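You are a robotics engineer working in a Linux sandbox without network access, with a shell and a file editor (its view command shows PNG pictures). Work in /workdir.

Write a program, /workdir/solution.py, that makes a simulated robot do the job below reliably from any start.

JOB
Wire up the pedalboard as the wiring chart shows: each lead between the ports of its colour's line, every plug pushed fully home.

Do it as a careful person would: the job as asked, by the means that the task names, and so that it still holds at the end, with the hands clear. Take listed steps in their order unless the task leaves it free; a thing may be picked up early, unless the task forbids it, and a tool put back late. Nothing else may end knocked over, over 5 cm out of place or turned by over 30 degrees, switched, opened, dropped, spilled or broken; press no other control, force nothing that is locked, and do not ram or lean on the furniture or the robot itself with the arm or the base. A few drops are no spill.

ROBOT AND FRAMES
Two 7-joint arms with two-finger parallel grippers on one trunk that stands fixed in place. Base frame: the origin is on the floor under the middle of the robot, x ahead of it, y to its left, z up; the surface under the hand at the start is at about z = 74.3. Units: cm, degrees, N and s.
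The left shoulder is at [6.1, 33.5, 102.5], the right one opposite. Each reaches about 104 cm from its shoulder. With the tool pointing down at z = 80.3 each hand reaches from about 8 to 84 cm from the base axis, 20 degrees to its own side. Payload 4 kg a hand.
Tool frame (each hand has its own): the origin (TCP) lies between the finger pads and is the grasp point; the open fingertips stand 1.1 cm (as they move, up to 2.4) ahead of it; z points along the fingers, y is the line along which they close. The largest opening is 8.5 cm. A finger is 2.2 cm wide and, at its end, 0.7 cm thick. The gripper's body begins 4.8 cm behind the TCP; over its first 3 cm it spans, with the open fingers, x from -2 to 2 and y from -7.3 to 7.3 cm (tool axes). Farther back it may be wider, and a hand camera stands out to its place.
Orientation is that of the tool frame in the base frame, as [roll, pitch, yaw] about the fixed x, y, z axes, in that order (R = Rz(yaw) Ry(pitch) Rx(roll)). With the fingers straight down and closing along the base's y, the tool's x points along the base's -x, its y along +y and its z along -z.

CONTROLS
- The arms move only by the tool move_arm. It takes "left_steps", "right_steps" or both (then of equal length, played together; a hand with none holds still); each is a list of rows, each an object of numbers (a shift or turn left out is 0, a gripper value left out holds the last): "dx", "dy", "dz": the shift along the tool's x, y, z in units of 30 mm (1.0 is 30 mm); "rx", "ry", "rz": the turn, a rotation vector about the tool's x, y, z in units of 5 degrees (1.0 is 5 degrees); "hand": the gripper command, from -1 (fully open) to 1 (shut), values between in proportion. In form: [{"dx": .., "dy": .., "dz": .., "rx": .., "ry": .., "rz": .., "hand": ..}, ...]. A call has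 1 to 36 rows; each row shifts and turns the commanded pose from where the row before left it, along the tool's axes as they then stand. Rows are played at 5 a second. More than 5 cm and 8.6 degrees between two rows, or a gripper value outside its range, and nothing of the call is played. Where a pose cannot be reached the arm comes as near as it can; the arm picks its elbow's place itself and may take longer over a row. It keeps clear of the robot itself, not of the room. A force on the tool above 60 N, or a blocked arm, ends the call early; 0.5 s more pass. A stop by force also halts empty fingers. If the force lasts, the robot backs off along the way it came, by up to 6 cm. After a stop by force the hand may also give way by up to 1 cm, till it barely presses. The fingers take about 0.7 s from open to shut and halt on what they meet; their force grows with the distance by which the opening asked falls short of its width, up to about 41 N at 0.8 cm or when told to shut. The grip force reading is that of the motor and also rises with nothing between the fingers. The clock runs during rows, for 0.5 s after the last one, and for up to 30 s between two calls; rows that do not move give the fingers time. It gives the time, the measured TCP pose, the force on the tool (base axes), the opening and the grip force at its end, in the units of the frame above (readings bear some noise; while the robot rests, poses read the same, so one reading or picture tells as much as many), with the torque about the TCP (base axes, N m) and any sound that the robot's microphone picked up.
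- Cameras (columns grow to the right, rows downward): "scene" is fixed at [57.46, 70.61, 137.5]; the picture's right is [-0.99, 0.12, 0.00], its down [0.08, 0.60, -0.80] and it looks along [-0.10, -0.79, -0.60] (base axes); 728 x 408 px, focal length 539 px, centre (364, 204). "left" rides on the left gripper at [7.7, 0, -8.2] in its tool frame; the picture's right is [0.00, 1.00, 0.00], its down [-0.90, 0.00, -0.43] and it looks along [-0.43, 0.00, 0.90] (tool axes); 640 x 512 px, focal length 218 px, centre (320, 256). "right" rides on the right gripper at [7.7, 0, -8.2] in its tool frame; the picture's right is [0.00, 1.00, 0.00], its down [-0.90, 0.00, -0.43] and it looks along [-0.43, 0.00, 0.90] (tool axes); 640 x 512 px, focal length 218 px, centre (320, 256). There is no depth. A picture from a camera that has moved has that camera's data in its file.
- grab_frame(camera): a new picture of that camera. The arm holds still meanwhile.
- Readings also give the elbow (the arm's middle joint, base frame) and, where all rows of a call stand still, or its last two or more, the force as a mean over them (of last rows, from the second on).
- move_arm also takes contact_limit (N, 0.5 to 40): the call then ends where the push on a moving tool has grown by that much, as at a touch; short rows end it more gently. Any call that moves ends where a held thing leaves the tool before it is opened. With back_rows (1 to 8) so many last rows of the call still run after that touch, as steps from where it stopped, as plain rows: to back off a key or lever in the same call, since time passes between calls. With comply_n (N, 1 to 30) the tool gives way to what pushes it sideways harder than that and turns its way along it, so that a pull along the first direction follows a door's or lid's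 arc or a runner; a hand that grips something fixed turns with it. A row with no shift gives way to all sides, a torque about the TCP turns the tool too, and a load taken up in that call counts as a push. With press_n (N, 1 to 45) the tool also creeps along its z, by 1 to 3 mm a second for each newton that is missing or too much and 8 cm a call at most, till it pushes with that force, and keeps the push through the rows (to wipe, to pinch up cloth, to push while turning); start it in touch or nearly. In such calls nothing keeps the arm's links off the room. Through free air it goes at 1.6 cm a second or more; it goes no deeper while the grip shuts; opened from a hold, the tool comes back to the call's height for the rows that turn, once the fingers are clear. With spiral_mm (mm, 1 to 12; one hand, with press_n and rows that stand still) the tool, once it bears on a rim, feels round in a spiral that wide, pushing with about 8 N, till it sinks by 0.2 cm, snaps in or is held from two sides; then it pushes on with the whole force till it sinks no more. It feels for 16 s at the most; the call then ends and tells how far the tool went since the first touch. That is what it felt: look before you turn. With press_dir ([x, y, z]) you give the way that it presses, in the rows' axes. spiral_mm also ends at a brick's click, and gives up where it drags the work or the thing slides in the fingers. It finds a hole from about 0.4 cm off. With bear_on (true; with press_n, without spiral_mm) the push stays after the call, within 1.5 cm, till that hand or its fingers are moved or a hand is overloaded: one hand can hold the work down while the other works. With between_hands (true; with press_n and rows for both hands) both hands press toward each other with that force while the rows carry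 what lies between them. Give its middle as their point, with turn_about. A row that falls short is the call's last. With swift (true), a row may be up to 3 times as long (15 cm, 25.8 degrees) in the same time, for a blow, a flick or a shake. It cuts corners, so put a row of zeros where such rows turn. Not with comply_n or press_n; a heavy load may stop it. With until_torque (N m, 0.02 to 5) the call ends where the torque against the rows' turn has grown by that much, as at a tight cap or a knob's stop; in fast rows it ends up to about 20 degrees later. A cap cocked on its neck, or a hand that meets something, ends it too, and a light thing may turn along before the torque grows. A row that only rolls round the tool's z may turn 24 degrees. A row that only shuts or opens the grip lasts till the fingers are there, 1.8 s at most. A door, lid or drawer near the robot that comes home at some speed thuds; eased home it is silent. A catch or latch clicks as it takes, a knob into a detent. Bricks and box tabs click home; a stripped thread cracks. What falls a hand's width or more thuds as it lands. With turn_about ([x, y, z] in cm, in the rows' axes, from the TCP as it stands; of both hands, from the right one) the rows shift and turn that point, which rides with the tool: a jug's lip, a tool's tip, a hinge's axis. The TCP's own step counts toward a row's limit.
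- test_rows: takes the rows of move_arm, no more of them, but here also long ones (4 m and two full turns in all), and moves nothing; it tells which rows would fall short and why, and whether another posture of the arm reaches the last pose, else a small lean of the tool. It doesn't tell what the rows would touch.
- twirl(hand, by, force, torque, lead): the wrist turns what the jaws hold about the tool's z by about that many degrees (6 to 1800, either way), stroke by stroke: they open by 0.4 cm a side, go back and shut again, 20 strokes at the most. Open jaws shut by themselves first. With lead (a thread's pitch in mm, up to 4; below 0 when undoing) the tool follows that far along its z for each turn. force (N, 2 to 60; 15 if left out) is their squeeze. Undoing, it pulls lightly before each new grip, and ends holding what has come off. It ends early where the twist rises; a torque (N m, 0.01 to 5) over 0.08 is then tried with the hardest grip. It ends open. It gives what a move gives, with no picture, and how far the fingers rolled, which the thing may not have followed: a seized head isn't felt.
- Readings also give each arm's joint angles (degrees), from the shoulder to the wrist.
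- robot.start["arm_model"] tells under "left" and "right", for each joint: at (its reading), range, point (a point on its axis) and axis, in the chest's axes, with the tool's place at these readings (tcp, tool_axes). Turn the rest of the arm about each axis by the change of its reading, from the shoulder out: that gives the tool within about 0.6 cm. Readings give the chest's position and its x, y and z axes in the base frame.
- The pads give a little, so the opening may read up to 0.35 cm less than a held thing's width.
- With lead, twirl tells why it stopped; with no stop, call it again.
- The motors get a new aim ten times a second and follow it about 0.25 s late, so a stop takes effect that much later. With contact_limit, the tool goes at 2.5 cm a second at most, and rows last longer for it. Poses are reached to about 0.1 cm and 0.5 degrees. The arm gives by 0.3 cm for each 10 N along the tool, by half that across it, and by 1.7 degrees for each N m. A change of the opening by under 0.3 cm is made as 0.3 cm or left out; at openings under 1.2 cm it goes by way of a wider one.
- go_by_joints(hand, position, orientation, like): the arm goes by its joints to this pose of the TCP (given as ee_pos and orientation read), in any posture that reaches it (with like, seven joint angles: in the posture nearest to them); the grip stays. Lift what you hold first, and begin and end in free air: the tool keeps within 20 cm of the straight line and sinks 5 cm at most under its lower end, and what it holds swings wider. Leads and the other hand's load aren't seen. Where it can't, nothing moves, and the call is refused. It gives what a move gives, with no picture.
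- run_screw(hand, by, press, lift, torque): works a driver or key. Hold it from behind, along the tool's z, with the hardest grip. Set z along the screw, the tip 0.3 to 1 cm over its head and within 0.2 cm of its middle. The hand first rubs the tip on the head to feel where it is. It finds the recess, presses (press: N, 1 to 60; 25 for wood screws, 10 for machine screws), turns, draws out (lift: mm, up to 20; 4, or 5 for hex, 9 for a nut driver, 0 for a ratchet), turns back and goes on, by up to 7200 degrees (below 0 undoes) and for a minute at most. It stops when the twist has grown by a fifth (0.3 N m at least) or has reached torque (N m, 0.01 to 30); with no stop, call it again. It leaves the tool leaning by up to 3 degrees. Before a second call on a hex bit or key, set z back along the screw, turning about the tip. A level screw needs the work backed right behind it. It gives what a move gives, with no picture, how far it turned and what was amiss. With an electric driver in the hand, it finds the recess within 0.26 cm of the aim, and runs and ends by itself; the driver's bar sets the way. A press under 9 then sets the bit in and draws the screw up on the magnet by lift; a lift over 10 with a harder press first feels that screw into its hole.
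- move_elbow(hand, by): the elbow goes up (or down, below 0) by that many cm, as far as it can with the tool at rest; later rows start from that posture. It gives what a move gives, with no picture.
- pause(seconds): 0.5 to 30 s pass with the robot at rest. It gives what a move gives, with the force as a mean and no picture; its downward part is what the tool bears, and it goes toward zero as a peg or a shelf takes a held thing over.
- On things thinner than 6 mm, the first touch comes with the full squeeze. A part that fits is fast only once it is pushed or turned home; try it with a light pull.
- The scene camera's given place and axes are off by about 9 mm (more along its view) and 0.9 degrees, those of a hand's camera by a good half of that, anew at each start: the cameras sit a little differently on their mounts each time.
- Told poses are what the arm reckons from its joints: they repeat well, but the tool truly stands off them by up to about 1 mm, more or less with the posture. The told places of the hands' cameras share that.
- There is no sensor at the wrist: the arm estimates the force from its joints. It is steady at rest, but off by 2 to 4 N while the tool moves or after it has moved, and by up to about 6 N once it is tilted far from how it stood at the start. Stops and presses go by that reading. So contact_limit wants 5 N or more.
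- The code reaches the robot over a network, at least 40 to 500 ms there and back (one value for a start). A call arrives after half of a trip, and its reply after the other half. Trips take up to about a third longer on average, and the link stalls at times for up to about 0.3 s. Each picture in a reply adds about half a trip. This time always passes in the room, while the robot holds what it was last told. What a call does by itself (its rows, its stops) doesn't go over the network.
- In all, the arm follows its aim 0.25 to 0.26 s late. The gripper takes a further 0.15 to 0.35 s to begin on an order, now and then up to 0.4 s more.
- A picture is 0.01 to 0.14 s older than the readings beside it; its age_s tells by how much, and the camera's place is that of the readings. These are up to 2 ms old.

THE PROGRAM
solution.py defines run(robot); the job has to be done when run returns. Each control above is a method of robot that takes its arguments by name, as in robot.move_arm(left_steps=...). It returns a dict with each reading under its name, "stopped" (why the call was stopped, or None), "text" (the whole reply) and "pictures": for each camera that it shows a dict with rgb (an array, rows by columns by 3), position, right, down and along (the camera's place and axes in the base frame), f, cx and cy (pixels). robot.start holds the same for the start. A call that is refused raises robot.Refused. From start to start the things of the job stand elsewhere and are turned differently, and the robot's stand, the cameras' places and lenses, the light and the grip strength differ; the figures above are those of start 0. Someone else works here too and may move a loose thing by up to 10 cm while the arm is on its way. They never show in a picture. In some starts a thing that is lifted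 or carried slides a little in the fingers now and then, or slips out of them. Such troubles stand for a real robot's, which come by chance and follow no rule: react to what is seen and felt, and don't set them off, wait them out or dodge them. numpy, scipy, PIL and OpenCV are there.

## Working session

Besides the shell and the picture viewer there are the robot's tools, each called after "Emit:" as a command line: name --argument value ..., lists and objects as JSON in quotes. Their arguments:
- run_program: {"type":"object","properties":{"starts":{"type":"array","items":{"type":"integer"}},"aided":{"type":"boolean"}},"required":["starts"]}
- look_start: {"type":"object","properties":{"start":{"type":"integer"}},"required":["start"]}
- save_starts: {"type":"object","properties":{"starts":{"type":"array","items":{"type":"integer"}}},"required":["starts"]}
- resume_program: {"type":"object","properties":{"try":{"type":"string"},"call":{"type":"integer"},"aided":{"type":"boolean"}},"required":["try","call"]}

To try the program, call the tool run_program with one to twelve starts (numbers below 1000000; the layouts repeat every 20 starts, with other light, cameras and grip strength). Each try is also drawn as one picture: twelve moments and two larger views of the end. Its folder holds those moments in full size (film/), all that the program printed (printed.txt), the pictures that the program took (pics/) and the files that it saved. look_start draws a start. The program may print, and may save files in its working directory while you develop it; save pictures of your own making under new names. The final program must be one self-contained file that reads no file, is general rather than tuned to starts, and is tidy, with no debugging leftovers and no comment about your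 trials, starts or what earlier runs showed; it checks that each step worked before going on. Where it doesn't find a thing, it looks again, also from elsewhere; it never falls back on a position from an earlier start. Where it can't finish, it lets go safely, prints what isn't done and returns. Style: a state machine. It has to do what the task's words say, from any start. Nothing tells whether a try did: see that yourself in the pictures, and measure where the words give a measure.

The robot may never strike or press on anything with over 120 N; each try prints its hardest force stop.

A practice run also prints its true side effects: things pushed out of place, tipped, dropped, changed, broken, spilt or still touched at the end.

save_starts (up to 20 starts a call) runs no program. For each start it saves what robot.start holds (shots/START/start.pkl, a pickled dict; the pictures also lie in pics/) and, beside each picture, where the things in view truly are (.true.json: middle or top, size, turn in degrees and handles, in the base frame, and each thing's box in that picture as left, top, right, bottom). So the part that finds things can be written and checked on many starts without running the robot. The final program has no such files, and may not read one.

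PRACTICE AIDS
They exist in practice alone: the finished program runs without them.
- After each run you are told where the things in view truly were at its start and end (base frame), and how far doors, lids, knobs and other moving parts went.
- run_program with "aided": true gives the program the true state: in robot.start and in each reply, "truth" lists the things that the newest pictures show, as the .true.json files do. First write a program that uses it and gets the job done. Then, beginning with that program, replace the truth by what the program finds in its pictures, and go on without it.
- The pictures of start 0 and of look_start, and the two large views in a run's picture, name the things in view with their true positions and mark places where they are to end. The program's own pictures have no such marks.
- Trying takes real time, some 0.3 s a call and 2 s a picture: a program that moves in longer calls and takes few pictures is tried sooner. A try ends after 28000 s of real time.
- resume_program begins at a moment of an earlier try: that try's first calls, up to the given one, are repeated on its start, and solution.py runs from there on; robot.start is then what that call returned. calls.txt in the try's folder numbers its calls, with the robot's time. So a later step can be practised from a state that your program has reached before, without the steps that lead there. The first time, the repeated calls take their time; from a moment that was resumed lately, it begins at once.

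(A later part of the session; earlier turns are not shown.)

```bash
cd /workdir && cat src/60_job.py
```

```text
# ---------------------------------------------------------------- the job

TRUSTED = 0.62          # least score of a plug that is really there
GUARD = 9.0             # N; a tug at which a move stops
MOST_TRIES = 24         # at one lead


@dataclass(frozen=True)
class Plan:
    """Take something and either plug it into `port` or lay it down at `target`."""
    action: str
    grasp: Grasp
    port: str = None
    target: Pose = None


class Job:
    """The state machine.  Each state is a method that returns the next one."""

    def __init__(self, robot):
        self.arms = [Arm(robot, name) for name in SIDE]
        self.arm = None                 # the arm that is at work; the other one is parked
        self.board = None
        self.wiring = {}                # colour -> its two ports, the left one first
        self.seated = set()             # ports whose plug is home
        self.views, self.loose = [], []
        self.plan = self.held = self.roll = None
        self.tries, self.setbacks = Counter(), Counter()

    def run(self):
        state = self.prepare
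        while state:
            try:
                state = self.enter(state)
            except Trouble as trouble:
                print(f"{state.__name__}: {trouble}")
                self.setbacks["all"] += 1
                state = self.recover if self.setbacks["all"] < 10 else None

    def enter(self, state):
        return state()

    # ------------------------------------------------------------ moving about

    def go(self, *poses, **options):
        stopped = self.arm.move(*poses, **options)
        if stopped:
            raise Trouble(f"the {self.arm.name} arm was stopped: {stopped}")

    def over(self, pose, height):
        return pose.at_height(self.board.table + height)

    def board_pose(self, x, y, z, heading=0.0, lean=0.0, roll=0.0):
        return Pose(self.board.to_base([x, y, z]), self.board.yaw + heading, lean, roll)

    def raised(self, pose, margin):
        """The pose, lifted till it is clear of the pedalboard and not too near the shoulder."""
        for _ in range(25):
            if clearance(pose, max(self.arm.gap, 2.4), self.board, self.seated) > margin and not self.arm.cramped(pose):
                break
            pose = pose.shifted(UP)
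        return pose

    def route(self, *goals, margin):
        """A path through the goals that rises over whatever is in the way."""
        path = self.arm.path(goals, 4.0)[1:]
        lifts = [self.raised(pose, margin).pos[2] - pose.pos[2] for pose in path]
        return [pose.shifted(lift * UP) for pose, lift in zip(path, ndimage.maximum_filter1d(lifts, 3))] + path[-1:]

    def travel(self, pose, **options):
        """Take the empty hand to a pose, passing over the leads."""
        ends = [end.at_height(max(end.pos[2], self.board.table + 9.0)) for end in (self.arm.aim, pose)]
        self.go(*self.route(*ends, margin=2.5), pose, **options)

    def take_turn(self, arm):
        if self.arm not in (arm, None):
            self.arm.park()
        self.arm = arm

    def within_reach(self, pose):
        """The pose, moved toward the arm's shoulder as far as needed."""
        for _ in range(40):
            if self.arm.slack(pose) > 1.0 or self.arm.cramped(pose):
                break
            pose = pose.shifted([-0.3, np.sign(self.arm.shoulder[1] - pose.pos[1]), 0.0])
        return pose

    # ------------------------------------------------------------ getting to know the scene

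    def prepare(self):
        for arm in self.arms[::-1]:
            arm.park()
        return self.find_board

    def find_board(self):
        for x, y, heading in ((44.0, 8.0, 0.0), (40.0, 25.0, 10.0), (40.0, -5.0, -15.0), (32.0, 10.0, 0.0)):
            self.go(Pose(np.array([x, y, SURFACE + 34.0]), heading, 20.0), gap=FULL_GAP)
            score, self.board = rough_board([self.arm.look()])
            if score > 0.5:
                return self.calibrate
        raise Trouble("the pedalboard is not in sight")

    def calibrate(self):
        """Look at the ports from several sides; that fixes the board's place and the cameras' mounts."""
        sightings = []
        for arm in self.arms:
            self.take_turn(arm)
            side = arm.side
            self.go(self.board_pose(-12.0, 8.0 * side, 20.0, lean=20.0))
            for x, y, z, heading, lean, roll in ((-10, 4, 12, 5, 20, 0), (-7, 4, 7, 45, 0, 0), (-7, 6, 7, -15, 5, 0),
                                                 (-8, 8, 6, 5, 10, -20), (-8, 16, 6, 15, 10, 0)):
                self.go(self.within_reach(self.board_pose(x, y * side, z, heading * side, lean, roll * side)))
                view = arm.look()
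                ports = match_ports(view, self.board, 2.5)
                if ports:
                    sightings.append((arm.name, view, ports))
            arm.grey = table_grey(view, self.board)
        self.board, mounts, error = fit_board(self.board, sightings)
        if error > 0.5:
            raise Trouble("the views of the ports do not agree")
        for arm in self.arms:
            arm.mount = mounts[arm.name]
        return self.read_chart

    def read_chart(self):
        wiring = {"white": ("POWER 2", "ECHO DC"), "red": ("POWER 1", "FUZZ DC"),
                  "yellow": ("FUZZ OUT", "ECHO IN"), "green": ("ECHO OUT", "AMP INPUT")}
        self.wiring = dict(sorted(wiring.items(), key=lambda lead: PORTS[lead[1][0]]))
        return self.survey

    def kind(self, colour):
        return BARREL if any(port.endswith("DC") for port in self.wiring[colour]) else JACK

    def free_ports(self, colour):
        return [port for port in self.wiring[colour] if port not in self.seated]

    def find(self, views, colour, middle, size):
        """The loose plugs of a colour."""
        plugs = find_plugs(views, colour, self.kind(colour), self.board.table, middle, size)
        return [plug for plug in plugs if plug.score > TRUSTED
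                and all(np.linalg.norm(plug.front - self.board.port(port)) > 2.5 for port in self.seated)]

    def survey(self):
        """Find the plugs that still lie on the table."""
        if not any(map(self.free_ports, self.wiring)):
            return self.inspect
        if self.arm.twisted:
            self.arm.park()
        self.views = []
        spots = [(-6.0, 6.0), (-13.0, -12.0)]
        for x, y in spots[::1 if self.board.to_board(self.arm.aim.pos)[1] > 0 else -1]:
            self.travel(self.within_reach(self.board_pose(x, y, 20.0, heading=5.0 * self.arm.side)), gap=2.4)
            self.views.append(self.arm.look())
        self.arm.grey = table_grey(self.views[0], self.board)
        self.loose = []
        for colour in self.wiring:
            missing = len(self.free_ports(colour))
            if missing:
                self.loose += self.find(self.views, colour, self.board.to_base([-17, -6, 0]), (19.0, 38.0))[:missing]
        return self.choose

    # ------------------------------------------------------------ deciding

    def port_for(self, plug):
        """The left plug of a lead belongs in its left port."""
        ports = self.free_ports(plug.colour)
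        others = [other.middle for other in self.loose if other.colour == plug.colour and other is not plug]
        mark = others[0] if others else self.board.port(ports[0]) / 2.0 + self.board.port(ports[-1]) / 2.0
        return ports[0] if (plug.middle - mark) @ self.board.axes[:, 1] > 0 else ports[-1]

    def grasps(self, plug, views=None, arms=None, crowd=0.1):
        """The ways to take a plug or a piece of cord for which there is room."""
        table, width = self.board.table, 2.0 * plug.kind.radius
        on_cord = plug.kind.body == 0.0
        for gap in (width + 1.1, max(width + 0.6, 1.25)):
            for rolls in ((0.0,), (4.0, -4.0), (8.0, -8.0))[:3 if on_cord and gap < 1.3 else 1]:
                options = [grasp_on_table(arm, plug, table, gap, turn, roll)
                           for arm in arms or self.arms for turn in (0.0, 180.0) for roll in rolls]
                options = [grasp for grasp in options if grasp.arm.slack(grasp.pose) > 0.7
                           and clearance(grasp.pose, gap, self.board, self.seated) > 0.25]
                if options and not views:
                    return options
                if options and crowding(views, options[0].pose, gap, table, plug.colour, plug.kind.radius) < crowd:
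                    return options
        return []

    def effort(self, grasp, port):
        """How awkward it is to bring the plug to its port in this grasp; infinite if it cannot be done."""
        held = grasp.held()
        roll = plugging_roll(grasp.arm, held, self.board, port, self.seated)
        end = holding_pose(held, self.board.port(port), self.board.axes[:, 0])
        swing = abs(grasp.arm.unwrap(end.heading) - grasp.pose.heading)
        if roll is None or swing > 215.0:
            return np.inf
        return abs(roll) / 10.0 + swing / 90.0 + 1.5 * (held.axis[0] > 0) + 0.3 * (grasp.arm is not self.arm)

    def room_for(self, colour):
        """Leads that go in before this one will take up room, too."""
        earlier = list(self.wiring)[:list(self.wiring).index(colour)]
        loops = [ports for other, ports in self.wiring.items() if other in earlier or not self.free_ports(other)]
        return Room(self.views, self.board, colour, loops)

    def leash(self, colour, points):
        """The distances from the boot of the lead's plug that is already home; 0 if there is none."""
        ports = [port for port in self.wiring[colour] if port in self.seated]
        if not ports:
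            return np.zeros(len(points))
        boot = self.board.port(ports[0]) - (self.kind(colour).body + BOOT) * self.board.axes[:, 0]
        return np.linalg.norm(points - boot, axis=-1)

    def plan_plugging(self, plug):
        port = self.port_for(plug)
        options = [(self.effort(grasp, port), grasp) for grasp in self.grasps(plug, self.views, crowd=0.5)]
        effort, grasp = min(options, key=lambda option: option[0], default=(np.inf, None))
        return Plan("plug", grasp, port=port) if np.isfinite(effort) else None

    def plan_relay(self, plug):
        """Lay the plug where the other hand, or another grip, can go on with it."""
        for grasp in sorted(self.grasps(plug, self.views, crowd=0.5), key=lambda grasp: grasp.held().axis[0]):
            target = self.landing(grasp.arm, grasp.held(), grasp.pose, self.port_for(plug))
            if target:
                return Plan("relay", grasp, target=target)
        return None

    def landing(self, arm, held, pose, port):
        """The pose in which to lay the held plug on a free spot from which it can be plugged in."""
        room, kind = self.room_for(held.colour), held.kind
        spots = room.spots()
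        costs = 0.1 * np.linalg.norm(spots - pose.pos, axis=1) - np.minimum(room.at(spots), 2.0)
        costs[(room.at(spots) < 0.0) | (self.leash(held.colour, spots) > kind.length - 6.0)] = np.inf
        heading = heading_of(pose.axes @ held.axis)
        for k in np.argsort(costs)[:np.isfinite(costs).sum()][:150]:
            for turn in (0.0, 30.0, -30.0, 60.0, -60.0, 90.0, -90.0):
                axis = direction(heading + turn)
                laid = replace(held, front=spots[k] + kind.hold * axis + kind.radius * UP, axis=axis)
                target = holding_pose(held, laid.front, axis)
                target = self.over(Pose(target.pos, pose.heading + turn), FINGERTIP)
                if arm.unwrap(target.heading) - target.heading > 1.0 or arm.slack(target) < 1.0:
                    continue
                if room.at(laid.point(np.array([-kind.pin, kind.body + BOOT]))).min() > -1.5 and \
                        any(np.isfinite(self.effort(grasp, port)) for grasp in self.grasps(laid)):
                    return target
        return None

    def plan_tug(self, plug):
        """Take the cord near a plug that the fingers cannot get at, and draw the plug to a free spot."""
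        kind, room = plug.kind, self.room_for(plug.colour)
        view = min(self.views, key=lambda view: np.linalg.norm(view.eye - plug.tail) + 50.0 * ~view.shows(plug.tail))
        start = view.on_plane(view.project(plug.tail), (self.board.table + kind.cord) * UP, UP)
        course = trace_cord(view, plug.colour, start, heading_of(-plug.axis), kind.length - 5.0)
        shifts = grid(np.zeros(3), np.eye(3)[0], np.eye(3)[1], *[np.arange(-24.0, 24.1, 1.5)] * 2).reshape(-1, 3)
        lengths = np.linalg.norm(shifts, axis=1)
        best = (np.inf, None)
        for behind in range(3, len(course) - 2):
            piece = cord_piece(plug.colour, kind, course[behind], course[behind - 2] - course[behind + 2])
            ends, sure = dragged(plug, piece, behind, shifts)
            places = self.board.to_board(piece.front + shifts)
            allowed = sure & (lengths > 2.9) & (self.leash(plug.colour, piece.front + shifts) < kind.length - behind - 3)
            allowed &= (places[:, 0] > -33.0) & (places[:, 0] < -7.0) & (places[:, 1] > -35.0) & (places[:, 1] < 27.0)
            costs = 0.1 * behind + 0.06 * lengths - np.minimum(room.at(ends), 2.0) - 0.3 * np.minimum(room.at(piece.front + shifts), 0.0)
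            costs[~allowed] = np.inf
            if costs.min() >= best[0]:
                continue
            for grasp in self.grasps(piece, self.views, crowd=0.2):
                extra = 0.15 * abs(grasp.pose.roll) + 0.3 * (grasp.held().axis[0] > 0) + 0.2 * (grasp.arm is not self.arm)
                for k in np.argsort(costs)[:30]:
                    target = grasp.pose.shifted(shifts[k])
                    if costs[k] + extra < best[0] and grasp.arm.slack(target) > 1.0 and \
                            clearance(target, 2.4, self.board, self.seated) > 0.3:
                        best = (costs[k] + extra, Plan("tug", grasp, target=target))
        return best[1]

    def choose(self):
        """Leads go in from right to left and right plug first, so that no loop comes to lie on a loose plug.
        Before that, plugs that lie too near the devices are drawn away from them."""
        wishes = []
        for plug in self.loose:
            ports = self.free_ports(plug.colour)
            rank = 10.0 * list(self.wiring).index(plug.colour) + 7.0 * (self.port_for(plug) != ports[-1])
            for action, extra in (("plug", 0.0), ("relay", 3.0), ("tug", 5.0 if self.grasps(plug) else -50.0)):
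                failures = self.setbacks[plug.colour, action]
                wishes.append((rank + extra + 3.0 * failures ** 2, action, plug))
        planners = {"plug": self.plan_plugging, "relay": self.plan_relay, "tug": self.plan_tug}
        for _, action, plug in sorted(wishes, key=lambda wish: wish[0]):
            self.plan = planners[action](plug) if self.tries[plug.colour] < MOST_TRIES else None
            if self.plan:
                self.tries[plug.colour] += 1
                self.take_turn(self.plan.grasp.arm)
                return self.aim
        raise Trouble("no plug can be taken")

    # ------------------------------------------------------------ taking hold

    def aim(self):
        """Look at the place from close by; the lead may have been moved."""
        grasp, views = self.plan.grasp, []
        old, pose = grasp.plug, replace(grasp.pose, roll=0.0)
        for side in (-3.0, 3.0):
            spot = pose.shifted(4.5 * direction(pose.heading) + side * direction(pose.heading + 90.0) + 7.0 * UP)
            self.travel(self.raised(self.within_reach(self.raised(spot, 2.5)), 2.5), gap=2.4)
            views.append(self.arm.look())
        if self.plan.action == "tug":
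            found = [piece for piece in [fit_cord(views, old)] if piece.score > 0.5]
        else:
            found = self.find(views, old.colour, old.middle, (5.0, 5.0))
        if not found:
            raise Trouble(f"the {old.colour} lead is no longer there")
        plug = min(found, key=lambda plug: np.linalg.norm(plug.middle - old.middle))
        self.seen = plug
        options = [other for other in self.grasps(plug, views, [self.arm]) if abs(other.pose.heading - pose.heading) < 60]
        if not options:
            raise Trouble(f"there is no room for the fingers at the {old.colour} lead")
        self.plan = replace(self.plan, grasp=options[0])
        return self.pick

    def touch_down(self, pose):
        """Lower the hand till the fingertips touch; gives how much higher than the pose that was."""
        down = pose.axes[:, 2]
        if not self.arm.move(pose.shifted(-0.6 * down), step=0.6, contact_limit=6.0):
            self.arm.move(pose.shifted(0.7 * down), step=0.1, contact_limit=5.0)
        return self.arm.pose.pos[2] - pose.pos[2]

    def pick(self):
        arm, grasp = self.arm, self.plan.grasp
        hover = grasp.pose.shifted(-7.0 * grasp.pose.axes[:, 2])
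        self.go(hover.at_height(max(arm.aim.pos[2], hover.pos[2])), hover, gap=grasp.gap)
        early = self.touch_down(grasp.pose)
        if early > 0.27:
            raise Trouble(f"the fingers met something {early:.2f} cm over the table")
        arm.set_gap(0.0)
        if abs(arm.gap - 2.0 * grasp.plug.kind.radius) > (0.25 if self.plan.action == "plug" else 0.6):
            raise Trouble(f"the fingers hold something {arm.gap:.2f} cm thick")
        self.held = grasp.held(arm.pose)
        if self.plan.action != "plug":
            return self.lay_down
        arm.look()
        return self.carry

    def lay_down(self):
        arm, target = self.arm, self.plan.target
        lift = (1.8 if self.plan.action == "tug" else 6.0) * UP
        way = arm.aim.shifted(-lift[2] * arm.aim.axes[:, 2]), target.shifted(lift)
        self.go(way[0], *(way[1:] if self.plan.action == "tug" else self.route(*way, margin=1.0)),
                step=2.0, contact_limit=GUARD)
        self.touch_down(target)
        self.let_go()
        return self.survey

    def let_go(self):
        arm = self.arm
        arm.set_gap(max(arm.gap + 0.7, 1.3))
        self.held = None
        arm.move(arm.aim.shifted(-4.0 * arm.aim.axes[:, 2]), step=1.5)

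    # ------------------------------------------------------------ plugging in

    def before_port(self, distance):
        """The pose with the held plug on the port's axis, its body this far from the device."""
        inward = self.board.axes[:, 0]
        return holding_pose(self.held, self.board.port(self.plan.port) - distance * inward, inward, self.roll)

    def carry(self):
        """Bring the plug before its port.  It goes round the loops of other leads, so as not to hook them."""
        arm, port = self.arm, self.plan.port
        self.roll = plugging_roll(arm, self.held, self.board, port, self.seated)
        if self.roll is None:
            self.roll = 0.0
        start, end = arm.aim, self.before_port(self.held.kind.pin + 1.5)
        (x0, y0, _), (x1, y1, _) = self.board.to_board([start.pos, end.pos])
        passed = [PORTS[other] for colour, ports in self.wiring.items() if colour != self.held.colour
                  for other in ports if other in self.seated and min(y0, y1) < PORTS[other] < max(y0, y1)]
        corners = [(x0, y0, 1.5)]
        if passed:
            way = np.sign(y1 - y0)
            first, last = sorted([min(passed), max(passed)], key=lambda y: way * y)
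            front = -LOOP_DEPTH - 6.0
            corners += [(min(x0, front + 7.0), y0 if way * (first - y0) < 5.0 else first - 5.0 * way, 1.5),
                        (front, first, 2.0), (front, last, 3.5)]
        corners += [(x1 - 4.0, y1, 5.5), (x1, y1, 5.0)]
        points = self.board.to_base(corners)
        if self.leash(self.held.colour, points[1:]).max() > self.held.kind.length - 3.0:
            points = points[[0, -2, -1]]
        done = np.cumsum([0.0, *np.linalg.norm(np.diff(points, axis=0), axis=1)])
        end = replace(end, heading=arm.unwrap(end.heading))
        poses = [replace(start.toward(end, min(share, 1.0)), pos=point) for share, point in zip(done / done[-2], points)]
        self.go(poses[0], step=2.0, contact_limit=GUARD)
        self.go(*self.route(*poses[1:], margin=0.3), end, step=2.0, contact_limit=GUARD)
        return self.line_up

    def line_up(self):
        self.arm.look()
        return self.insert

    def protrusion(self):
        """How far the held plug's body still is from the device."""
        return -self.board.to_board(self.arm.pose.to_base(self.held.front))[0]

    def push(self, force):
        """Push along the port's axis.  The arm gives under the load, so the aim goes deeper and leans against it."""
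        goal = self.before_port(-1.8)
        goal = replace(goal, lean=goal.lean - 2.0 * np.sign(self.held.axis[0]))
        self.arm.move(self.before_port(min(self.protrusion(), 1.0) - 0.2), goal, step=0.15, contact_limit=force)
        return bool(self.arm.heard)

    def insert(self):
        arm, kind = self.arm, self.held.kind
        arm.heard.clear()
        self.go(self.before_port(kind.pin + 0.5))
        missed = kind.pin > 2.0 and arm.move(self.before_port(1.5), step=0.15, contact_limit=8.0) \
            and self.protrusion() > kind.pin - 0.5
        if missed or not self.push(24.0):
            print("missed the port", self.plan.port)
            arm.look()
            arm.play([{}] * 3, press_n=15.0, spiral_mm=4.0,
                     press_dir=[float(part) for part in self.board.axes[:, 0] @ arm.pose.axes])
            arm.aim = arm.pose
            self.push(28.0)
        if not arm.heard:
            raise Trouble(f"the plug did not snap into {self.plan.port}")
        self.seated.add(self.plan.port)
        return self.release

    def release(self):
        self.arm.move(replace(self.arm.pose, pos=self.arm.pose.pos))
        self.let_go()
        self.arm.look()
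        return self.survey

    # ------------------------------------------------------------ endings

    def recover(self):
        if self.plan:
            self.setbacks[self.plan.grasp.plug.colour, self.plan.action] += 1
        arm = self.arm
        if self.held and arm.gap > 0.2:
            arm.move(arm.aim.shifted(-6.0 * self.board.axes[:, 0]), contact_limit=GUARD)
            self.touch_down(self.over(Pose(arm.aim.pos, arm.aim.heading), FINGERTIP))
        self.let_go()
        self.plan = None
        return self.survey

    def inspect(self):
        for y in (14.0, -1.0, -14.0)[::int(self.arm.side)]:
            self.travel(self.within_reach(self.board_pose(-7.0, y, 9.0, lean=20.0)), gap=2.4)
            self.arm.look()
        self.travel(self.within_reach(self.board_pose(-9.0, 0.0, 19.0)))
        self.arm.look()
        return self.finish

    def finish(self):
        self.arm.park()


def run(robot):
    Job(robot).run()
```

```bash
cd /workdir && cat dev/tail.py dev/mk.sh dev/lib.py dev/res.py dev/o.py dev/a7.py
```

```text
import pickle as _pk, builtins as _b, sys as _sys, traceback as _tb
np.set_printoptions(precision=2, legacy='1.25', suppress=True, linewidth=200)
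_LOG = open('log.txt', 'a', buffering=1)
def log(*a): _b.print(*a, file=_LOG)
def print(*a): log('!!', *a)
_J = {}; _PICS = []
def _look(self):
    r = self.robot.grab_frame(camera=self.name); j = _J['job']; _J['n'] = _J.get('n', 0) + 1
    _PICS.append(dict(tag=_J['state'], hand=self.name, mount=self.mount, grey=self.grey, pose=astuple(self.pose), gap=self.gap, truth=r.get('truth'),
                      board=j.board and astuple(j.board), held=j.held and (j.held.colour, j.held.front, j.held.axis), port=j.plan and j.plan.port, seated=set(j.seated), call=_J['n']))
    _pk.dump(_PICS, open('pics.pkl', 'wb')); _J['truth'] = r.get('truth')
    log('    pic', _J['n'])
    return View(r['pictures'][self.name], self.mount, self.grey)
Arm.look = _look
_call0 = Arm.call
def _call(self, control, **k):
    s = _call0(self, control, **k); _J['n'] = _J.get('n', 0) + 1; p = self.pose; j = _J.get('job')
    rows = k.get(self.name + '_steps', [])
    log('   ', _J['n'], self.name[0], control if control != 'move_arm' else len(rows), {a[:4]: b for a, b in k.items() if 'steps' not in a and a != 'press_dir'} or '', 't%.0f' % self.reply['time'], j.board.to_board(p.pos) if j and j.board else p.pos, 'h%.0f l%.0f r%.0f' % (p.heading, p.lean, p.roll), 'F', np.round(self.force, 1), 'gap', self.gap, self.reply.get('heard') or '', (s or '')[:150], self.read('joint angles') if control != 'move_arm' or 'reach' in self.reply['text'] else '', [l[:200] for l in self.reply['text'].split('\n') if 'reach' in l] or '')
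    return s
Arm.call = _call
def _pl(j, p): return '%s%s h%.0f p%.0f s%.2f' % (p.colour[0], j.board.to_board(p.middle), heading_of(p.axis), np.degrees(np.arcsin(p.axis[2])), p.score)
_init0 = Job.__init__
def _init(self, robot): _init0(self, robot); _J['job'] = self
Job.__init__ = _init
def _enter(self, state):
    n = _J['state'] = state.__name__; log('STATE', n)
    nxt = state()
    if n == 'calibrate': log('  board', self.board, [a.mount for a in self.arms], [a.grey for a in self.arms])
    if n == 'survey': log('  loose', ' | '.join(_pl(self, p) for p in self.loose))
    if n in ('choose', 'aim') and self.plan:
        g = self.plan.grasp; log('  PLAN' if n == 'choose' else '  aimed', self.plan.action, g.arm.name, _pl(self, g.plug if n == 'choose' else self.seen), 'heading %.0f roll %.0f gap %.1f' % (g.pose.heading, g.pose.roll, g.gap), '->', self.plan.port or (self.board.to_board(self.plan.target.pos), round(self.plan.target.heading)))
    return nxt
Job.enter = _enter
_run0 = run
def run(robot):
    try: _run0(robot)
    except Exception: log(_tb.format_exc()); _b.print('CRASH', _tb.format_exc()[-300:])
    j = _J['job']; _b.print('seated', len(j.seated), 'setbacks', j.setbacks['all'], 't', max(a.reply['time'] for a in j.arms))
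#!/bin/bash
cd /workdir; cat src/*.py dev/tail.py $@ > solution.py; python -m py_compile solution.py && python -m pyflakes solution.py 2>/dev/null | head
import sys,pickle,glob,time,os
sys.path.insert(0,'/workdir/dev'); from util import sheet
for f in sorted(glob.glob('/workdir/src/*.py')): exec(compile(open(f).read(),f,'exec'))
np.set_printoptions(precision=2,suppress=True,linewidth=200)
def calib(k):
    d=pickle.load(open(f'/workdir/runs/008_start{k}/cal.pkl','rb')); c=f'/tmp/cal{k}.pkl'
    if not os.path.exists(c):
        board=Board(*d['board']); S=[]
        for e in d['data']:
            if e['tag']=='cal':
                v=View(e['pic']); m=match_ports(v,board,2.5)
                if m: S.append((e['hand'],v,m))
        b,m,res=fit_board(board,S); pickle.dump((b.origin,b.yaw,m),open(c,'wb'))
    o,y,m=pickle.load(open(c,'rb'))
    for e in d['data']: e['view']=View(e['pic'],m[e['hand']])
    return Board(o,y),d['data']
KS=[0,2,4,5,7,9,11,14,16,17]
def true_plugs(truth):
    out=[]
    leads={t['name'].split()[0]:t for t in truth if 'lead' in t['name']}
    for t in truth:
        if not t['name'].endswith('plug'): continue
        c=t['name'].split()[0]; ctr=np.array(t['centre'])
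        if c not in leads: continue
        ends=np.array(leads[c]['corners']); half=t['size'][2]/2
        e=ends[np.argmin(np.abs(np.linalg.norm(ends-ctr,axis=1)-half))]
        out.append((c,ctr,unit(ctr-e)))
    return out
KIND=dict(red=BARREL,white=BARREL,yellow=JACK,green=JACK)
def tplugs(truth): return [Plug(c,KIND[c],ctr+ax*(0.72 if KIND[c] is JACK else 1.25),ax) for c,ctr,ax in true_plugs(truth)]
def perr(p,T):
    t=min([t for t in T if t.colour==p.colour],key=lambda t:np.linalg.norm(t.middle-p.middle),default=None)
    if t is None: return np.full(5,9.)
    d=p.middle-t.middle
    return np.array([d@t.axis,d@unit(np.cross(UP,t.axis)),d[2],wrap(heading_of(p.axis)-heading_of(t.axis)),np.degrees(np.arcsin(p.axis[2])-np.arcsin(t.axis[2]))])
from util import load
def pics(run):
    if not os.path.isdir(run): run=sorted(glob.glob(f'/workdir/runs/{run}'))[-1]
    P=pickle.load(open(run+'/pics.pkl','rb')); fs=[f for f in sorted(glob.glob(run+'/pics/*.png'),key=lambda f:int(os.path.basename(f).split('_')[0])) if not os.path.basename(f).startswith('000')]
    fs=fs[len(fs)-len(P):]
    for e,f in zip(P,fs):
        e['file']=f; e['pose']=Pose(*e['pose']); e['board']=e['board'] and Board(*e['board'])
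        if e['held']: e['held']=Plug(e['held'][0],KIND[e['held'][0]],*e['held'][1:3])
    return P
def view(e): return View(load(e['file']),e['mount'],e['grey'])
def u8(im,g=0.75): return (255*np.clip(im/255.,0,1)**g).astype(np.uint8)
def label(im,t): im=np.ascontiguousarray(im); cv2.putText(im,t,(3,14),0,.45,(255,255,0),1); return im
def ortho(e,cell=0.13,x=(3,-38),y=(33,-50)):
    b=e['board']; return u8(view(e).sample(grid(b.to_base([0,0,-4.1]),b.axes[:,0],b.axes[:,1],np.arange(*x,-cell),np.arange(*y,-cell))))
# usage: res.py RUN CALL [state] -> writes /tmp/res.py (dev tail part that restores the job's state)
exec(open('/workdir/dev/lib.py').read())
import base64
P=pics(sys.argv[1]); call=int(sys.argv[2]); state=sys.argv[3] if len(sys.argv)>3 else 'survey'
before=[e for e in P if e['call']<=call+1]; after=[e for e in P if e['call']>call] or before[-1:]
last={e['hand']:e for e in P if e['tag'] not in('calibrate','find_board')}
for e in before:
    if e['tag'] not in('calibrate','find_board'): last[e['hand']]=e
S=dict(board=([float(x) for x in after[0]['board'].origin],float(after[0]['board'].yaw)),seated=sorted(after[0]['seated']),hand=before[-1]['hand'],
       cam={h:([float(x) for x in e['mount']],[float(x) for x in e['grey']*np.ones(3)]) for h,e in last.items()})
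open('/tmp/res.py','w').write(f'''
_S={S!r}
_ai0=Arm.__init__
def _ai(self,robot,name):
    robot.start.setdefault('arm_model',{{n:dict(point=[0,[6.1,33.5*s,0.0]]) for n,s in SIDE.items()}})
    _ai0(self,robot,name)
Arm.__init__=_ai
def _prep(self):
    self.board=Board(np.array(_S['board'][0]),_S['board'][1]); self.seated=set(_S['seated']); _J['n']={call}
    self.wiring={{"green": ("ECHO OUT", "AMP INPUT"), "yellow": ("FUZZ OUT", "ECHO IN"), "white": ("POWER 2", "ECHO DC"), "red": ("POWER 1", "FUZZ DC")}}
    for a in self.arms:
        if a.name in _S['cam']: a.mount,a.grey=map(np.array,_S['cam'][a.name])
        if a.name==_S['hand']: self.arm=a
    return getattr(self,{state!r})
Job.prepare=_prep
''')
print(S['seated'],S['hand'])
exec(open('/workdir/dev/lib.py').read())
# o.py RUN COLS CELL tag|call...
P=pics(sys.argv[1]); w=sys.argv[4:]
sheet([label(ortho(e,float(sys.argv[3])),'%d %s'%(e['call'],e['tag'])) for e in P if e['tag'] in w or str(e['call']) in w],int(sys.argv[2]),'/tmp/m0.png')
exec(open('/workdir/dev/lib.py').read())
P=pics(sys.argv[1]); ims=[]
for e in P:
    if e['tag'] in sys.argv[2:]:
        v=view(e); im=cv2.resize(u8(v.rgb[200:420,275:365][::-1,::-1]),None,fx=2,fy=2,interpolation=cv2.INTER_CUBIC)
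        ims.append(label(im,'%d %s'%(e['call'],e['tag'])))
sheet(ims,11,'/tmp/m0.png')
```

```bash
cd /workdir && dev/mk.sh && echo ok
```

```text
ok
```

Emit:
run_program --starts '[14,11,5,4]' --aided true

```text
start 14: the program ran to its end; ended at 580 s after 294 calls; force stops 0; side effects: none; picture: runs/012_start14/film.png
truly, at the start (base frame, cm): yellow patch lead middle [26.0, -3.0, 74.3]; yellow plug middle [24.2, 17.3, 74.6], turned 13.0 degrees; yellow plug middle [28.1, -23.3, 74.6], turned 26.0 degrees; green patch lead middle [38.2, -2.7, 74.3]; green plug middle [38.7, 17.7, 74.6], turned 10.0 degrees; green plug middle [37.8, -23.1, 74.6], turned 6.0 degrees; red power lead middle [34.2, -1.9, 74.3]; red plug middle [35.3, 20.4, 74.6], turned 70.0 degrees; red plug middle [33.3, -24.3, 74.6], turned 8.0 degrees; white power lead middle [42.7, -6.2, 74.3]; white plug middle [42.0, 16.2, 74.6], turned 16.0 degrees; white plug middle [43.6, -28.5, 74.6], turned 10.0 degrees; wiring chart middle [73.8, -2.2, 91.1], turned -84.0 degrees
truly, at the end (base frame, cm): yellow patch lead middle [37.8, -0.2, 76.6]; yellow plug middle [49.1, 2.0, 78.5], turned 98.0 degrees; yellow plug middle [49.1, -4.0, 78.5], turned 61.0 degrees; green patch lead middle [39.6, -19.5, 77.4]; green plug middle [49.1, -19.8, 78.5], turned -90.0 degrees; green plug middle [49.1, -12.0, 78.5], turned -90.0 degrees; red power lead middle [37.7, 11.3, 76.5]; red plug middle [48.6, 20.7, 78.5], turned 90.0 degrees; red plug middle [48.6, 6.0, 78.5], turned -90.0 degrees; white power lead middle [38.5, 3.9, 76.1]; white plug middle [48.6, 16.3, 78.5], turned -98.0 degrees; white plug middle [48.6, -8.0, 78.5], turned -89.0 degrees; blue duster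 middle [43.3, -63.1, 76.4], its own corners [[47.3, -61.2, 74.4], [40.9, -53.4, 74.4], [49.6, -62.8, 76.7], [39.5, -74.9, 74.4]], 22% lying open; polish bottle middle [37.0, -83.4, 79.4], turned -90.0 degrees; cleaner bottle middle [28.5, -83.4, 79.4], turned -90.0 degrees
seated 8 setbacks 0 t 579.9

start 11: the program ran to its end; ended at 591 s after 271 calls; force stops 0; side effects: none; picture: runs/012_start11/film.png
truly, at the start (base frame, cm): yellow patch lead middle [35.2, 5.8, 74.3]; yellow plug middle [33.6, 26.1, 74.6], turned 12.0 degrees; yellow plug middle [37.1, -14.5, 74.6], turned 25.0 degrees; green patch lead middle [46.1, 9.2, 74.3]; green plug middle [46.2, 29.6, 74.6], turned 11.0 degrees; green plug middle [46.1, -11.2, 74.6], turned 7.0 degrees; red power lead middle [41.6, 6.7, 74.3]; red plug middle [42.8, 29.1, 74.6], turned 70.0 degrees; red plug middle [40.8, -15.6, 74.6], turned 8.0 degrees; white power lead middle [50.7, 1.7, 74.3]; white plug middle [52.0, 24.1, 74.6], turned 10.0 degrees; white plug middle [49.7, -20.6, 74.6], turned 5.0 degrees; blue duster middle [53.4, -53.1, 76.4], its own corners [[57.3, -51.2, 74.4], [50.9, -43.4, 74.4], [59.6, -52.8, 76.7], [49.6, -64.9, 74.4]], 22% lying open
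truly, at the end (base frame, cm): yellow patch lead middle [47.7, 9.6, 76.7]; yellow plug middle [59.1, 12.0, 78.5], turned 90.0 degrees; yellow plug middle [59.1, 6.0, 78.5], turned 89.0 degrees; green patch lead middle [47.6, -5.4, 76.6]; green plug middle [59.1, -2.0, 78.5], turned 91.0 degrees; green plug middle [59.1, -9.8, 78.5], turned 89.0 degrees; red power lead middle [47.8, 21.7, 76.3]; red plug middle [58.6, 30.7, 78.5], turned 90.0 degrees; red plug middle [58.6, 16.0, 78.5], turned 89.0 degrees; white power lead middle [48.5, 14.0, 76.1]; white plug middle [58.6, 26.3, 78.5], turned 91.0 degrees; white plug middle [58.6, 2.0, 78.5], turned -2.0 degrees; blue duster middle [53.4, -53.1, 76.4], its own corners [[57.3, -51.2, 74.4], [50.9, -43.4, 74.4], [59.6, -52.8, 76.7], [49.6, -64.9, 74.4]], 22% lying open; cleaner bottle middle [38.5, -73.4, 79.4], turned -90.0 degrees; polish bottle middle [47.0, -73.4, 79.4], turned -90.0 degrees; fret oil bottle middle [55.5, -73.4, 79.4], turned -90.0 degrees
seated 8 setbacks 0 t 591.3

start 5: the program ran to its end; ended at 655 s after 278 calls; force stops 0; side effects: none; picture: runs/012_start5/film.png
truly, at the start (base frame, cm): yellow patch lead middle [42.7, 7.1, 74.3]; yellow plug middle [43.3, 27.5, 74.6], turned 6.0 degrees; yellow plug middle [42.5, -13.3, 74.6], turned 19.0 degrees; green patch lead middle [51.8, 11.1, 74.3]; green plug middle [52.3, 31.5, 74.6], turned 10.0 degrees; green plug middle [51.5, -9.2, 74.6], turned 6.0 degrees; red power lead middle [49.2, 1.8, 74.3]; red plug middle [47.5, 24.1, 74.6], turned 77.0 degrees; red plug middle [51.2, -20.5, 74.6], turned 16.0 degrees; white power lead middle [57.9, 4.9, 74.3]; white plug middle [59.8, 27.2, 74.6], turned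 9.0 degrees; white plug middle [56.3, -17.4, 74.6], turned 3.0 degrees
truly, at the end (base frame, cm): yellow patch lead middle [52.7, 9.7, 76.7]; yellow plug middle [64.1, 12.0, 78.5], turned 93.0 degrees; yellow plug middle [64.1, 6.0, 78.5], turned 86.0 degrees; green patch lead middle [52.6, -5.3, 76.6]; green plug middle [64.1, -2.0, 78.5], turned 92.0 degrees; green plug middle [64.0, -9.8, 78.5], turned 66.0 degrees; red power lead middle [52.5, 21.8, 76.4]; red plug middle [63.6, 30.7, 78.5], turned 90.0 degrees; red plug middle [63.6, 16.0, 78.5], turned 83.0 degrees; white power lead middle [53.5, 13.5, 76.2]; white plug middle [63.6, 26.3, 78.5], turned 90.0 degrees; white plug middle [63.6, 2.0, 78.5], turned 84.0 degrees; cleaner bottle middle [43.5, -73.4, 79.4], turned -90.0 degrees; blue duster middle [58.3, -53.1, 76.4], its own corners [[62.3, -51.2, 74.4], [55.9, -43.4, 74.4], [64.6, -52.8, 76.7], [54.5, -64.9, 74.4]], 22% lying open; polish bottle middle [52.0, -73.4, 79.4], turned -90.0 degrees
seated 8 setbacks 0 t 654.7

start 4: the program ran to its end; ended at 661 s after 336 calls; force stops 0; side effects: none; picture: runs/012_start4/film.png
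truly, at the start (base frame, cm): yellow patch lead middle [30.1, -6.3, 74.3]; yellow plug middle [28.8, 14.1, 74.6], turned 12.0 degrees; yellow plug middle [31.8, -26.6, 74.6], turned 25.0 degrees; green patch lead middle [42.1, -4.9, 74.3]; green plug middle [42.1, 15.6, 74.6], turned 11.0 degrees; green plug middle [42.2, -25.3, 74.6], turned 7.0 degrees; red power lead middle [38.2, -4.1, 74.3]; red plug middle [38.6, 18.3, 74.6], turned 72.0 degrees; red plug middle [38.2, -26.5, 74.6], turned 10.0 degrees; white power lead middle [45.2, 1.5, 74.3]; white plug middle [42.2, 23.7, 74.6], turned 21.0 degrees; white plug middle [48.5, -20.6, 74.6], turned 16.0 degrees; wiring chart middle [82.4, -10.5, 91.1], turned -78.0 degrees; blue duster middle [48.4, -63.1, 76.4], its own corners [[52.3, -61.2, 74.4], [45.9, -53.4, 74.4], [54.6, -62.8, 76.7], [44.6, -74.9, 74.4]], 22% lying open
truly, at the end (base frame, cm): yellow patch lead middle [43.4, 1.9, 76.5]; yellow plug middle [54.1, 2.0, 78.5], turned 91.0 degrees; yellow plug middle [54.1, -4.0, 78.5], turned 89.0 degrees; green patch lead middle [42.6, -15.2, 76.6]; green plug middle [54.1, -12.0, 78.5], turned 93.0 degrees; green plug middle [54.1, -19.8, 78.5], turned 58.0 degrees; red power lead middle [44.0, 9.0, 76.4]; red plug middle [53.6, 20.7, 78.5], turned 91.0 degrees; red plug middle [53.6, 6.0, 78.5], turned -30.0 degrees; white power lead middle [43.3, 6.9, 76.8]; white plug middle [48.2, 15.2, 75.1], turned -163.0 degrees; white plug middle [53.6, -8.0, 78.5], turned -90.0 degrees; wiring chart middle [82.4, -10.5, 91.1], turned -78.0 degrees; blue duster middle [48.4, -63.1, 76.4], its own corners [[52.3, -61.2, 74.4], [45.9, -53.4, 74.4], [54.6, -62.8, 76.7], [44.6, -74.9, 74.4]], 22% lying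 open; polish bottle middle [42.0, -83.4, 79.4], turned -90.0 degrees; cleaner bottle middle [33.5, -83.4, 79.4], turned -90.0 degrees
seated 7 setbacks 10 t 660.5
```

```bash
cd /workdir && grep -E "PLAN|!!|loose" runs/012_start4/log.txt | cut -c1-260; echo; grep -E "PLAN|!!" runs/012_start5/log.txt runs/012_start14/log.txt runs/012_start11/log.txt | cut -c10-200
```

```text
  loose g[-12.49 -23.12  -3.91] h-89 p-3 s0.88 | g[-12.63  15.44  -3.95] h90 p-3 s0.88 | y[-25.92  13.96  -3.91] h94 p-3 s0.97 | y[-23.03 -24.53  -3.89] h-86 p-2 s0.94 | w[ -6.27 -19.55  -3.91] h-82 p-1 s0.98 | w[-12.51  24.63  -3.93] h99 p-1 s0.96 | r[-16.58 
  PLAN tug right w[ -6.84 -14.42  -4.31] h-88 p0 s0.00 heading -88 roll 0 gap 1.5 -> (array([-21.81,   2.11,  -2.11]), -88)
  loose g[-12.62  15.41  -3.91] h90 p-4 s0.88 | g[-12.5  -23.08  -3.88] h-89 p-3 s0.86 | y[-23.   -24.36  -3.72] h-86 p-2 s0.93 | y[-25.91  13.94  -3.85] h94 p-2 s0.89 | w[-22.05  -2.88  -3.98] h-95 p-5 s0.96 | r[-16.16  19.17  -3.97] h90 p-1 s0.91 | r[-16.58 
  PLAN plug right g[-12.5  -23.08  -3.85] h-89 p-0 s0.86 heading -89 roll 0 gap 2.4 -> AMP INPUT
  loose g[-13.94  11.29  -3.87] h78 p-3 s0.89 | y[-22.99 -24.39  -3.77] h-86 p-2 s0.93 | y[-25.93  13.99  -3.95] h95 p-3 s0.90 | w[-22.03  -2.85  -4.05] h-95 p-8 s1.00 | r[-16.16  19.16  -4.01] h90 p-2 s0.92 | r[-16.57 -25.36  -4.05] h-90 p-2 s0.90
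  PLAN plug right g[-13.94  11.29  -3.85] h78 p-0 s0.89 heading 78 roll 0 gap 2.4 -> ECHO OUT
  loose y[-23.02 -24.57  -3.97] h-85 p-2 s0.95 | y[-25.94  13.97  -3.98] h95 p-2 s0.89 | w[-22.06  -2.95  -4.13] h-95 p-1 s0.94 | r[-16.16  19.17  -4.06] h90 p-2 s0.91 | r[-16.55 -25.43  -4.1 ] h-90 p-2 s0.90
  PLAN plug right y[-23.02 -24.57  -3.85] h-85 p-0 s0.95 heading -85 roll 0 gap 2.4 -> ECHO IN
  loose y[-25.55  20.88  -3.85] h92 p-0 s0.95 | w[-22.05  -2.87  -4.05] h-95 p-8 s0.99 | r[-16.19  19.19  -4.11] h90 p-2 s0.92 | r[-16.58 -25.42  -4.06] h-90 p-2 s0.90
  PLAN plug left y[-25.55  20.88  -3.85] h92 p-0 s0.95 heading 92 roll 0 gap 2.4 -> FUZZ OUT
  loose r[-16.56 -25.3   -3.95] h-90 p-2 s0.88 | r[-16.13  19.15  -4.  ] h89 p-2 s0.86
  PLAN plug right r[-16.56 -25.3   -3.95] h-90 p-0 s0.88 heading -90 roll 0 gap 2.2 -> FUZZ DC
!! survey: the right arm was stopped: fell short
  loose w[-21.81   2.33  -4.04] h-102 p-0 s0.93 | r[-16.44  22.04  -3.99] h103 p-2 s0.83
  PLAN plug right w[-21.81   2.33  -3.95] h-102 p-0 s0.93 heading -102 roll 0 gap 2.2 -> ECHO DC
  loose w[ 0.46 -9.   -3.95] h1 p-0 s0.90 | r[-16.16  22.04  -3.97] h102 p-2 s0.91
  PLAN tug right w[-7.71 -4.63 -4.31] h-61 p0 s0.00 heading -61 roll 4 gap 1.2 -> (array([-19.82,  11.81,  -2.02]), -61)
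!! aim: the white lead is no longer there
  loose w[ 0.42 -9.03 -3.95] h-4 p-0 s0.86 | r[-16.17  22.    -3.92] h102 p-3 s0.91
  PLAN tug right w[-7.8  -4.68 -4.31] h-60 p0 s0.00 heading -60 roll 4 gap 1.2 -> (array([-18.41,  13.26,  -2.02]), -60)
!! aim: the white lead is no longer there
  loose w[ 0.45 -8.97 -3.95] h0 p-0 s0.90 | r[-16.17  22.08  -3.98] h102 p-2 s0.92
  PLAN tug right w[-9.88  2.05 -4.31] h-71 p0 s0.00 heading -71 roll 0 gap 1.5 -> (array([-21.88,   3.57,  -2.11]), -71)
!! aim: there is no room for the fingers at the white lead
  loose w[ 0.46 -8.95 -3.95] h-1 p-0 s0.84 | r[-16.16  22.07  -3.98] h102 p-2 s0.92
  PLAN tug right w[-7.77 -4.68 -4.31] h-60 p0 s0.00 heading -60 roll 4 gap 1.2 -> (array([-19.88,  11.76,  -2.02]), -60)
!! aim: the white lead is no longer there
  loose w[ 0.48 -9.04 -3.95] h-1 p-0 s0.90 | r[-16.17  22.14  -4.07] h102 p-2 s0.92
  PLAN tug right w[-7.74 -4.68 -4.31] h-60 p0 s0.00 heading -60 roll 4 gap 1.2 -> (array([-18.35,  13.26,  -2.02]), -60)
!! aim: the white lead is no longer there
  loose w[ 0.48 -9.04 -3.95] h1 p-0 s0.90 | r[-16.15  22.06  -3.98] h102 p-2 s0.91
  PLAN tug left r[-14.36  13.15  -4.31] h94 p0 s0.00 heading 94 roll 0 gap 1.2 -> (array([-20.36,  13.16,  -2.11]), 94)
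!! aim: there is no room for the fingers at the red lead
  loose w[ 0.62 -8.75 -3.95] h2 p-0 s0.92 | r[-16.09  22.02  -3.93] h101 p-1 s0.86
  PLAN tug left r[-14.28  12.12  -4.31] h90 p0 s0.00 heading 90 roll 0 gap 1.5 -> (array([-21.78,  12.13,  -2.11]), 90)
  loose w[ 0.51 -8.74 -3.95] h0 p0 s0.92 | r[-19.16  21.93  -3.99] h73 p-3 s0.87
  PLAN plug left r[-19.15  21.93  -3.95] h73 p-0 s0.87 heading 73 roll 0 gap 2.2 -> POWER 1
  loose w[-16.99  31.02  -4.74] h104 p-16 s0.95
  PLAN plug left w[-16.99  31.03  -3.95] h104 p-0 s0.95 heading 104 roll 0 gap 2.2 -> POWER 2
!! missed the port POWER 2
!! insert: the plug did not snap into POWER 2
  loose w[ 0.46 -8.8  -3.95] h-0 p-0 s0.90
  PLAN tug left w[-7.57 -5.68 -4.31] h-51 p0 s0.00 heading -51 roll 0 gap 1.2 -> (array([-28.57,  -5.65,  -2.11]), -51)
!! aim: the white lead is no longer there
  loose w[ 0.45 -8.73 -3.95] h1 p0 s0.94
  PLAN tug left w[-7.55 -5.58 -4.31] h-50 p0 s0.00 heading -50 roll 0 gap 1.2 -> (array([-28.55,  -5.54,  -2.11]), -50)
!! aim: the white lead is no longer there

start5/log.txt:  PLAN tug left w[-5.9  10.25 -4.31] h76 p0 s0.00 heading 76 roll 0 gap 1.5 -> (array([-11.9 ,   5.75,  -2.11]), 76)
start5/log.txt:  PLAN tug left g[-12.99 -11.35  -4.22] h-97 p0 s0.00 heading 263 roll 0 gap 1.7 -> (array([-9.99, -9.85, -2.11]), 263)
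start5/log.txt:  PLAN plug right g[-10.18 -15.62  -3.85] h-92 p-0 s0.91 heading -92 roll 0 gap 2.4 -> AMP INPUT
start5/log.txt:  PLAN plug left g[-14.46  11.49  -3.85] h81 p-0 s0.93 heading 81 roll 0 gap 2.4 -> ECHO OUT
start5/log.txt:!! missed the port ECHO OUT
start5/log.txt:  PLAN plug right y[-22.26 -21.14  -3.85] h-91 p-0 s0.95 heading -91 roll 0 gap 2.4 -> ECHO IN
start5/log.txt:!! missed the port ECHO IN
start5/log.txt:  PLAN plug left y[-20.22  21.73  -3.85] h75 p-0 s0.94 heading 75 roll 0 gap 2.4 -> FUZZ OUT
start5/log.txt:  PLAN plug right w[ -8.38 -29.09  -3.95] h-107 p-0 s0.99 heading -107 roll 0 gap 2.2 -> ECHO DC
start5/log.txt:  PLAN plug left w[-10.4   16.82  -3.95] h110 p-0 s0.98 heading 110 roll 0 gap 2.2 -> POWER 2
start5/log.txt:  PLAN plug left r[-13.58 -29.44  -3.95] h-85 p-0 s0.93 heading 95 roll 0 gap 2.2 -> FUZZ DC
start5/log.txt:  PLAN plug left r[-18.05  19.57  -3.95] h101 p-0 s0.93 heading 101 roll 0 gap 2.2 -> POWER 1
start14/log.txt:  PLAN tug right w[ -6.09 -22.31  -4.31] h-94 p0 s0.00 heading -94 roll 8 gap 1.2 -> (array([-10.92, -25.29,  -1.95]), -94)
start14/log.txt:  PLAN tug right g[-11.78  -2.46  -4.22] h-77 p0 s0.00 heading -77 roll 0 gap 1.7 -> (array([-19.28,   5.03,  -2.11]), -77)
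start14/log.txt:  PLAN tug right g[-17.82  -1.66  -4.22] h-78 p0 s0.00 heading -78 roll 0 gap 1.7 -> (array([-22.33,  14.84,  -2.11]), -78)
start14/log.txt:  PLAN plug right g[-20.37   5.77  -3.85] h-102 p0 s0.82 heading -102 roll 0 gap 2.4 -> ECHO OUT
start14/log.txt:  PLAN plug left g[-18.96  18.52  -3.85] h95 p-0 s0.87 heading 95 roll 0 gap 2.4 -> AMP INPUT
start14/log.txt:  PLAN plug right y[-21.66 -21.17  -3.85] h-84 p-0 s0.95 heading -84 roll 0 gap 2.4 -> ECHO IN
start14/log.txt:  PLAN plug right y[-24.75  21.63  -3.85] h93 p-0 s0.95 heading -87 roll 0 gap 2.4 -> FUZZ OUT
start14/log.txt:  PLAN plug right w[-10.72 -30.44  -3.95] h-88 p-0 s0.97 heading -88 roll 0 gap 2.2 -> ECHO DC
start14/log.txt:  PLAN plug right w[-6.87 17.5  -3.95] h57 p-0 s0.98 heading 57 roll 0 gap 2.2 -> POWER 2
start14/log.txt:  PLAN tug right r[-16.32 -18.02  -4.31] h-95 p0 s0.00 heading -95 roll 0 gap 1.5 -> (array([-19.32, -21.03,  -2.11]), -95)
start14/log.txt:  PLAN plug right r[-19.58 -26.12  -3.95] h-90 p-0 s0.86 heading -90 roll 0 gap 2.2 -> FUZZ DC
start14/log.txt:  PLAN plug left r[-14.82  21.88  -3.95] h87 p-0 s0.83 heading 87 roll 0 gap 2.2 -> POWER 1
start11/log.txt:  PLAN plug right g[-13.65 -19.07  -3.85] h-90 p-0 s0.91 heading -90 roll 0 gap 2.4 -> AMP INPUT
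start11/log.txt:!! missed the port AMP INPUT
start11/log.txt:  PLAN tug left g[-16.7    5.52  -4.22] h84 p0 s0.00 heading 84 roll 0 gap 1.7 -> (array([-13.7 ,   2.52,  -2.11]), 84)
start11/log.txt:  PLAN plug left g[-12.99   8.32  -3.85] h74 p-0 s0.91 heading 74 roll 0 gap 2.4 -> ECHO OUT
start11/log.txt:  PLAN plug right y[-22.7  -22.34  -3.85] h-85 p-0 s0.94 heading -85 roll 0 gap 2.4 -> ECHO IN
start11/log.txt:  PLAN plug left y[-25.66  21.9   -3.85] h96 p-0 s0.97 heading 96 roll 0 gap 2.4 -> FUZZ OUT
start11/log.txt:  PLAN plug right w[-10.03 -29.49  -3.95] h-93 p-0 s0.98 heading -93 roll 0 gap 2.2 -> ECHO DC
start11/log.txt:  PLAN plug left w[-7.07 17.87 -3.95] h84 p-0 s0.96 heading 84 roll 0 gap 2.2 -> POWER 2
start11/log.txt:  PLAN plug right r[-18.9  -24.53  -3.95] h-92 p-0 s0.93 heading -92 roll 0 gap 2.2 -> FUZZ DC
start11/log.txt:  PLAN tug left r[-15.27  20.84  -4.31] h103 p0 s0.00 heading 103 roll 0 gap 1.5 -> (array([-19.77,  16.34,  -2.11]), 103)
start11/log.txt:  PLAN plug left r[-20.89  21.72  -3.95] h91 p-0 s0.92 heading 91 roll 0 gap 2.2 -> POWER 1
```

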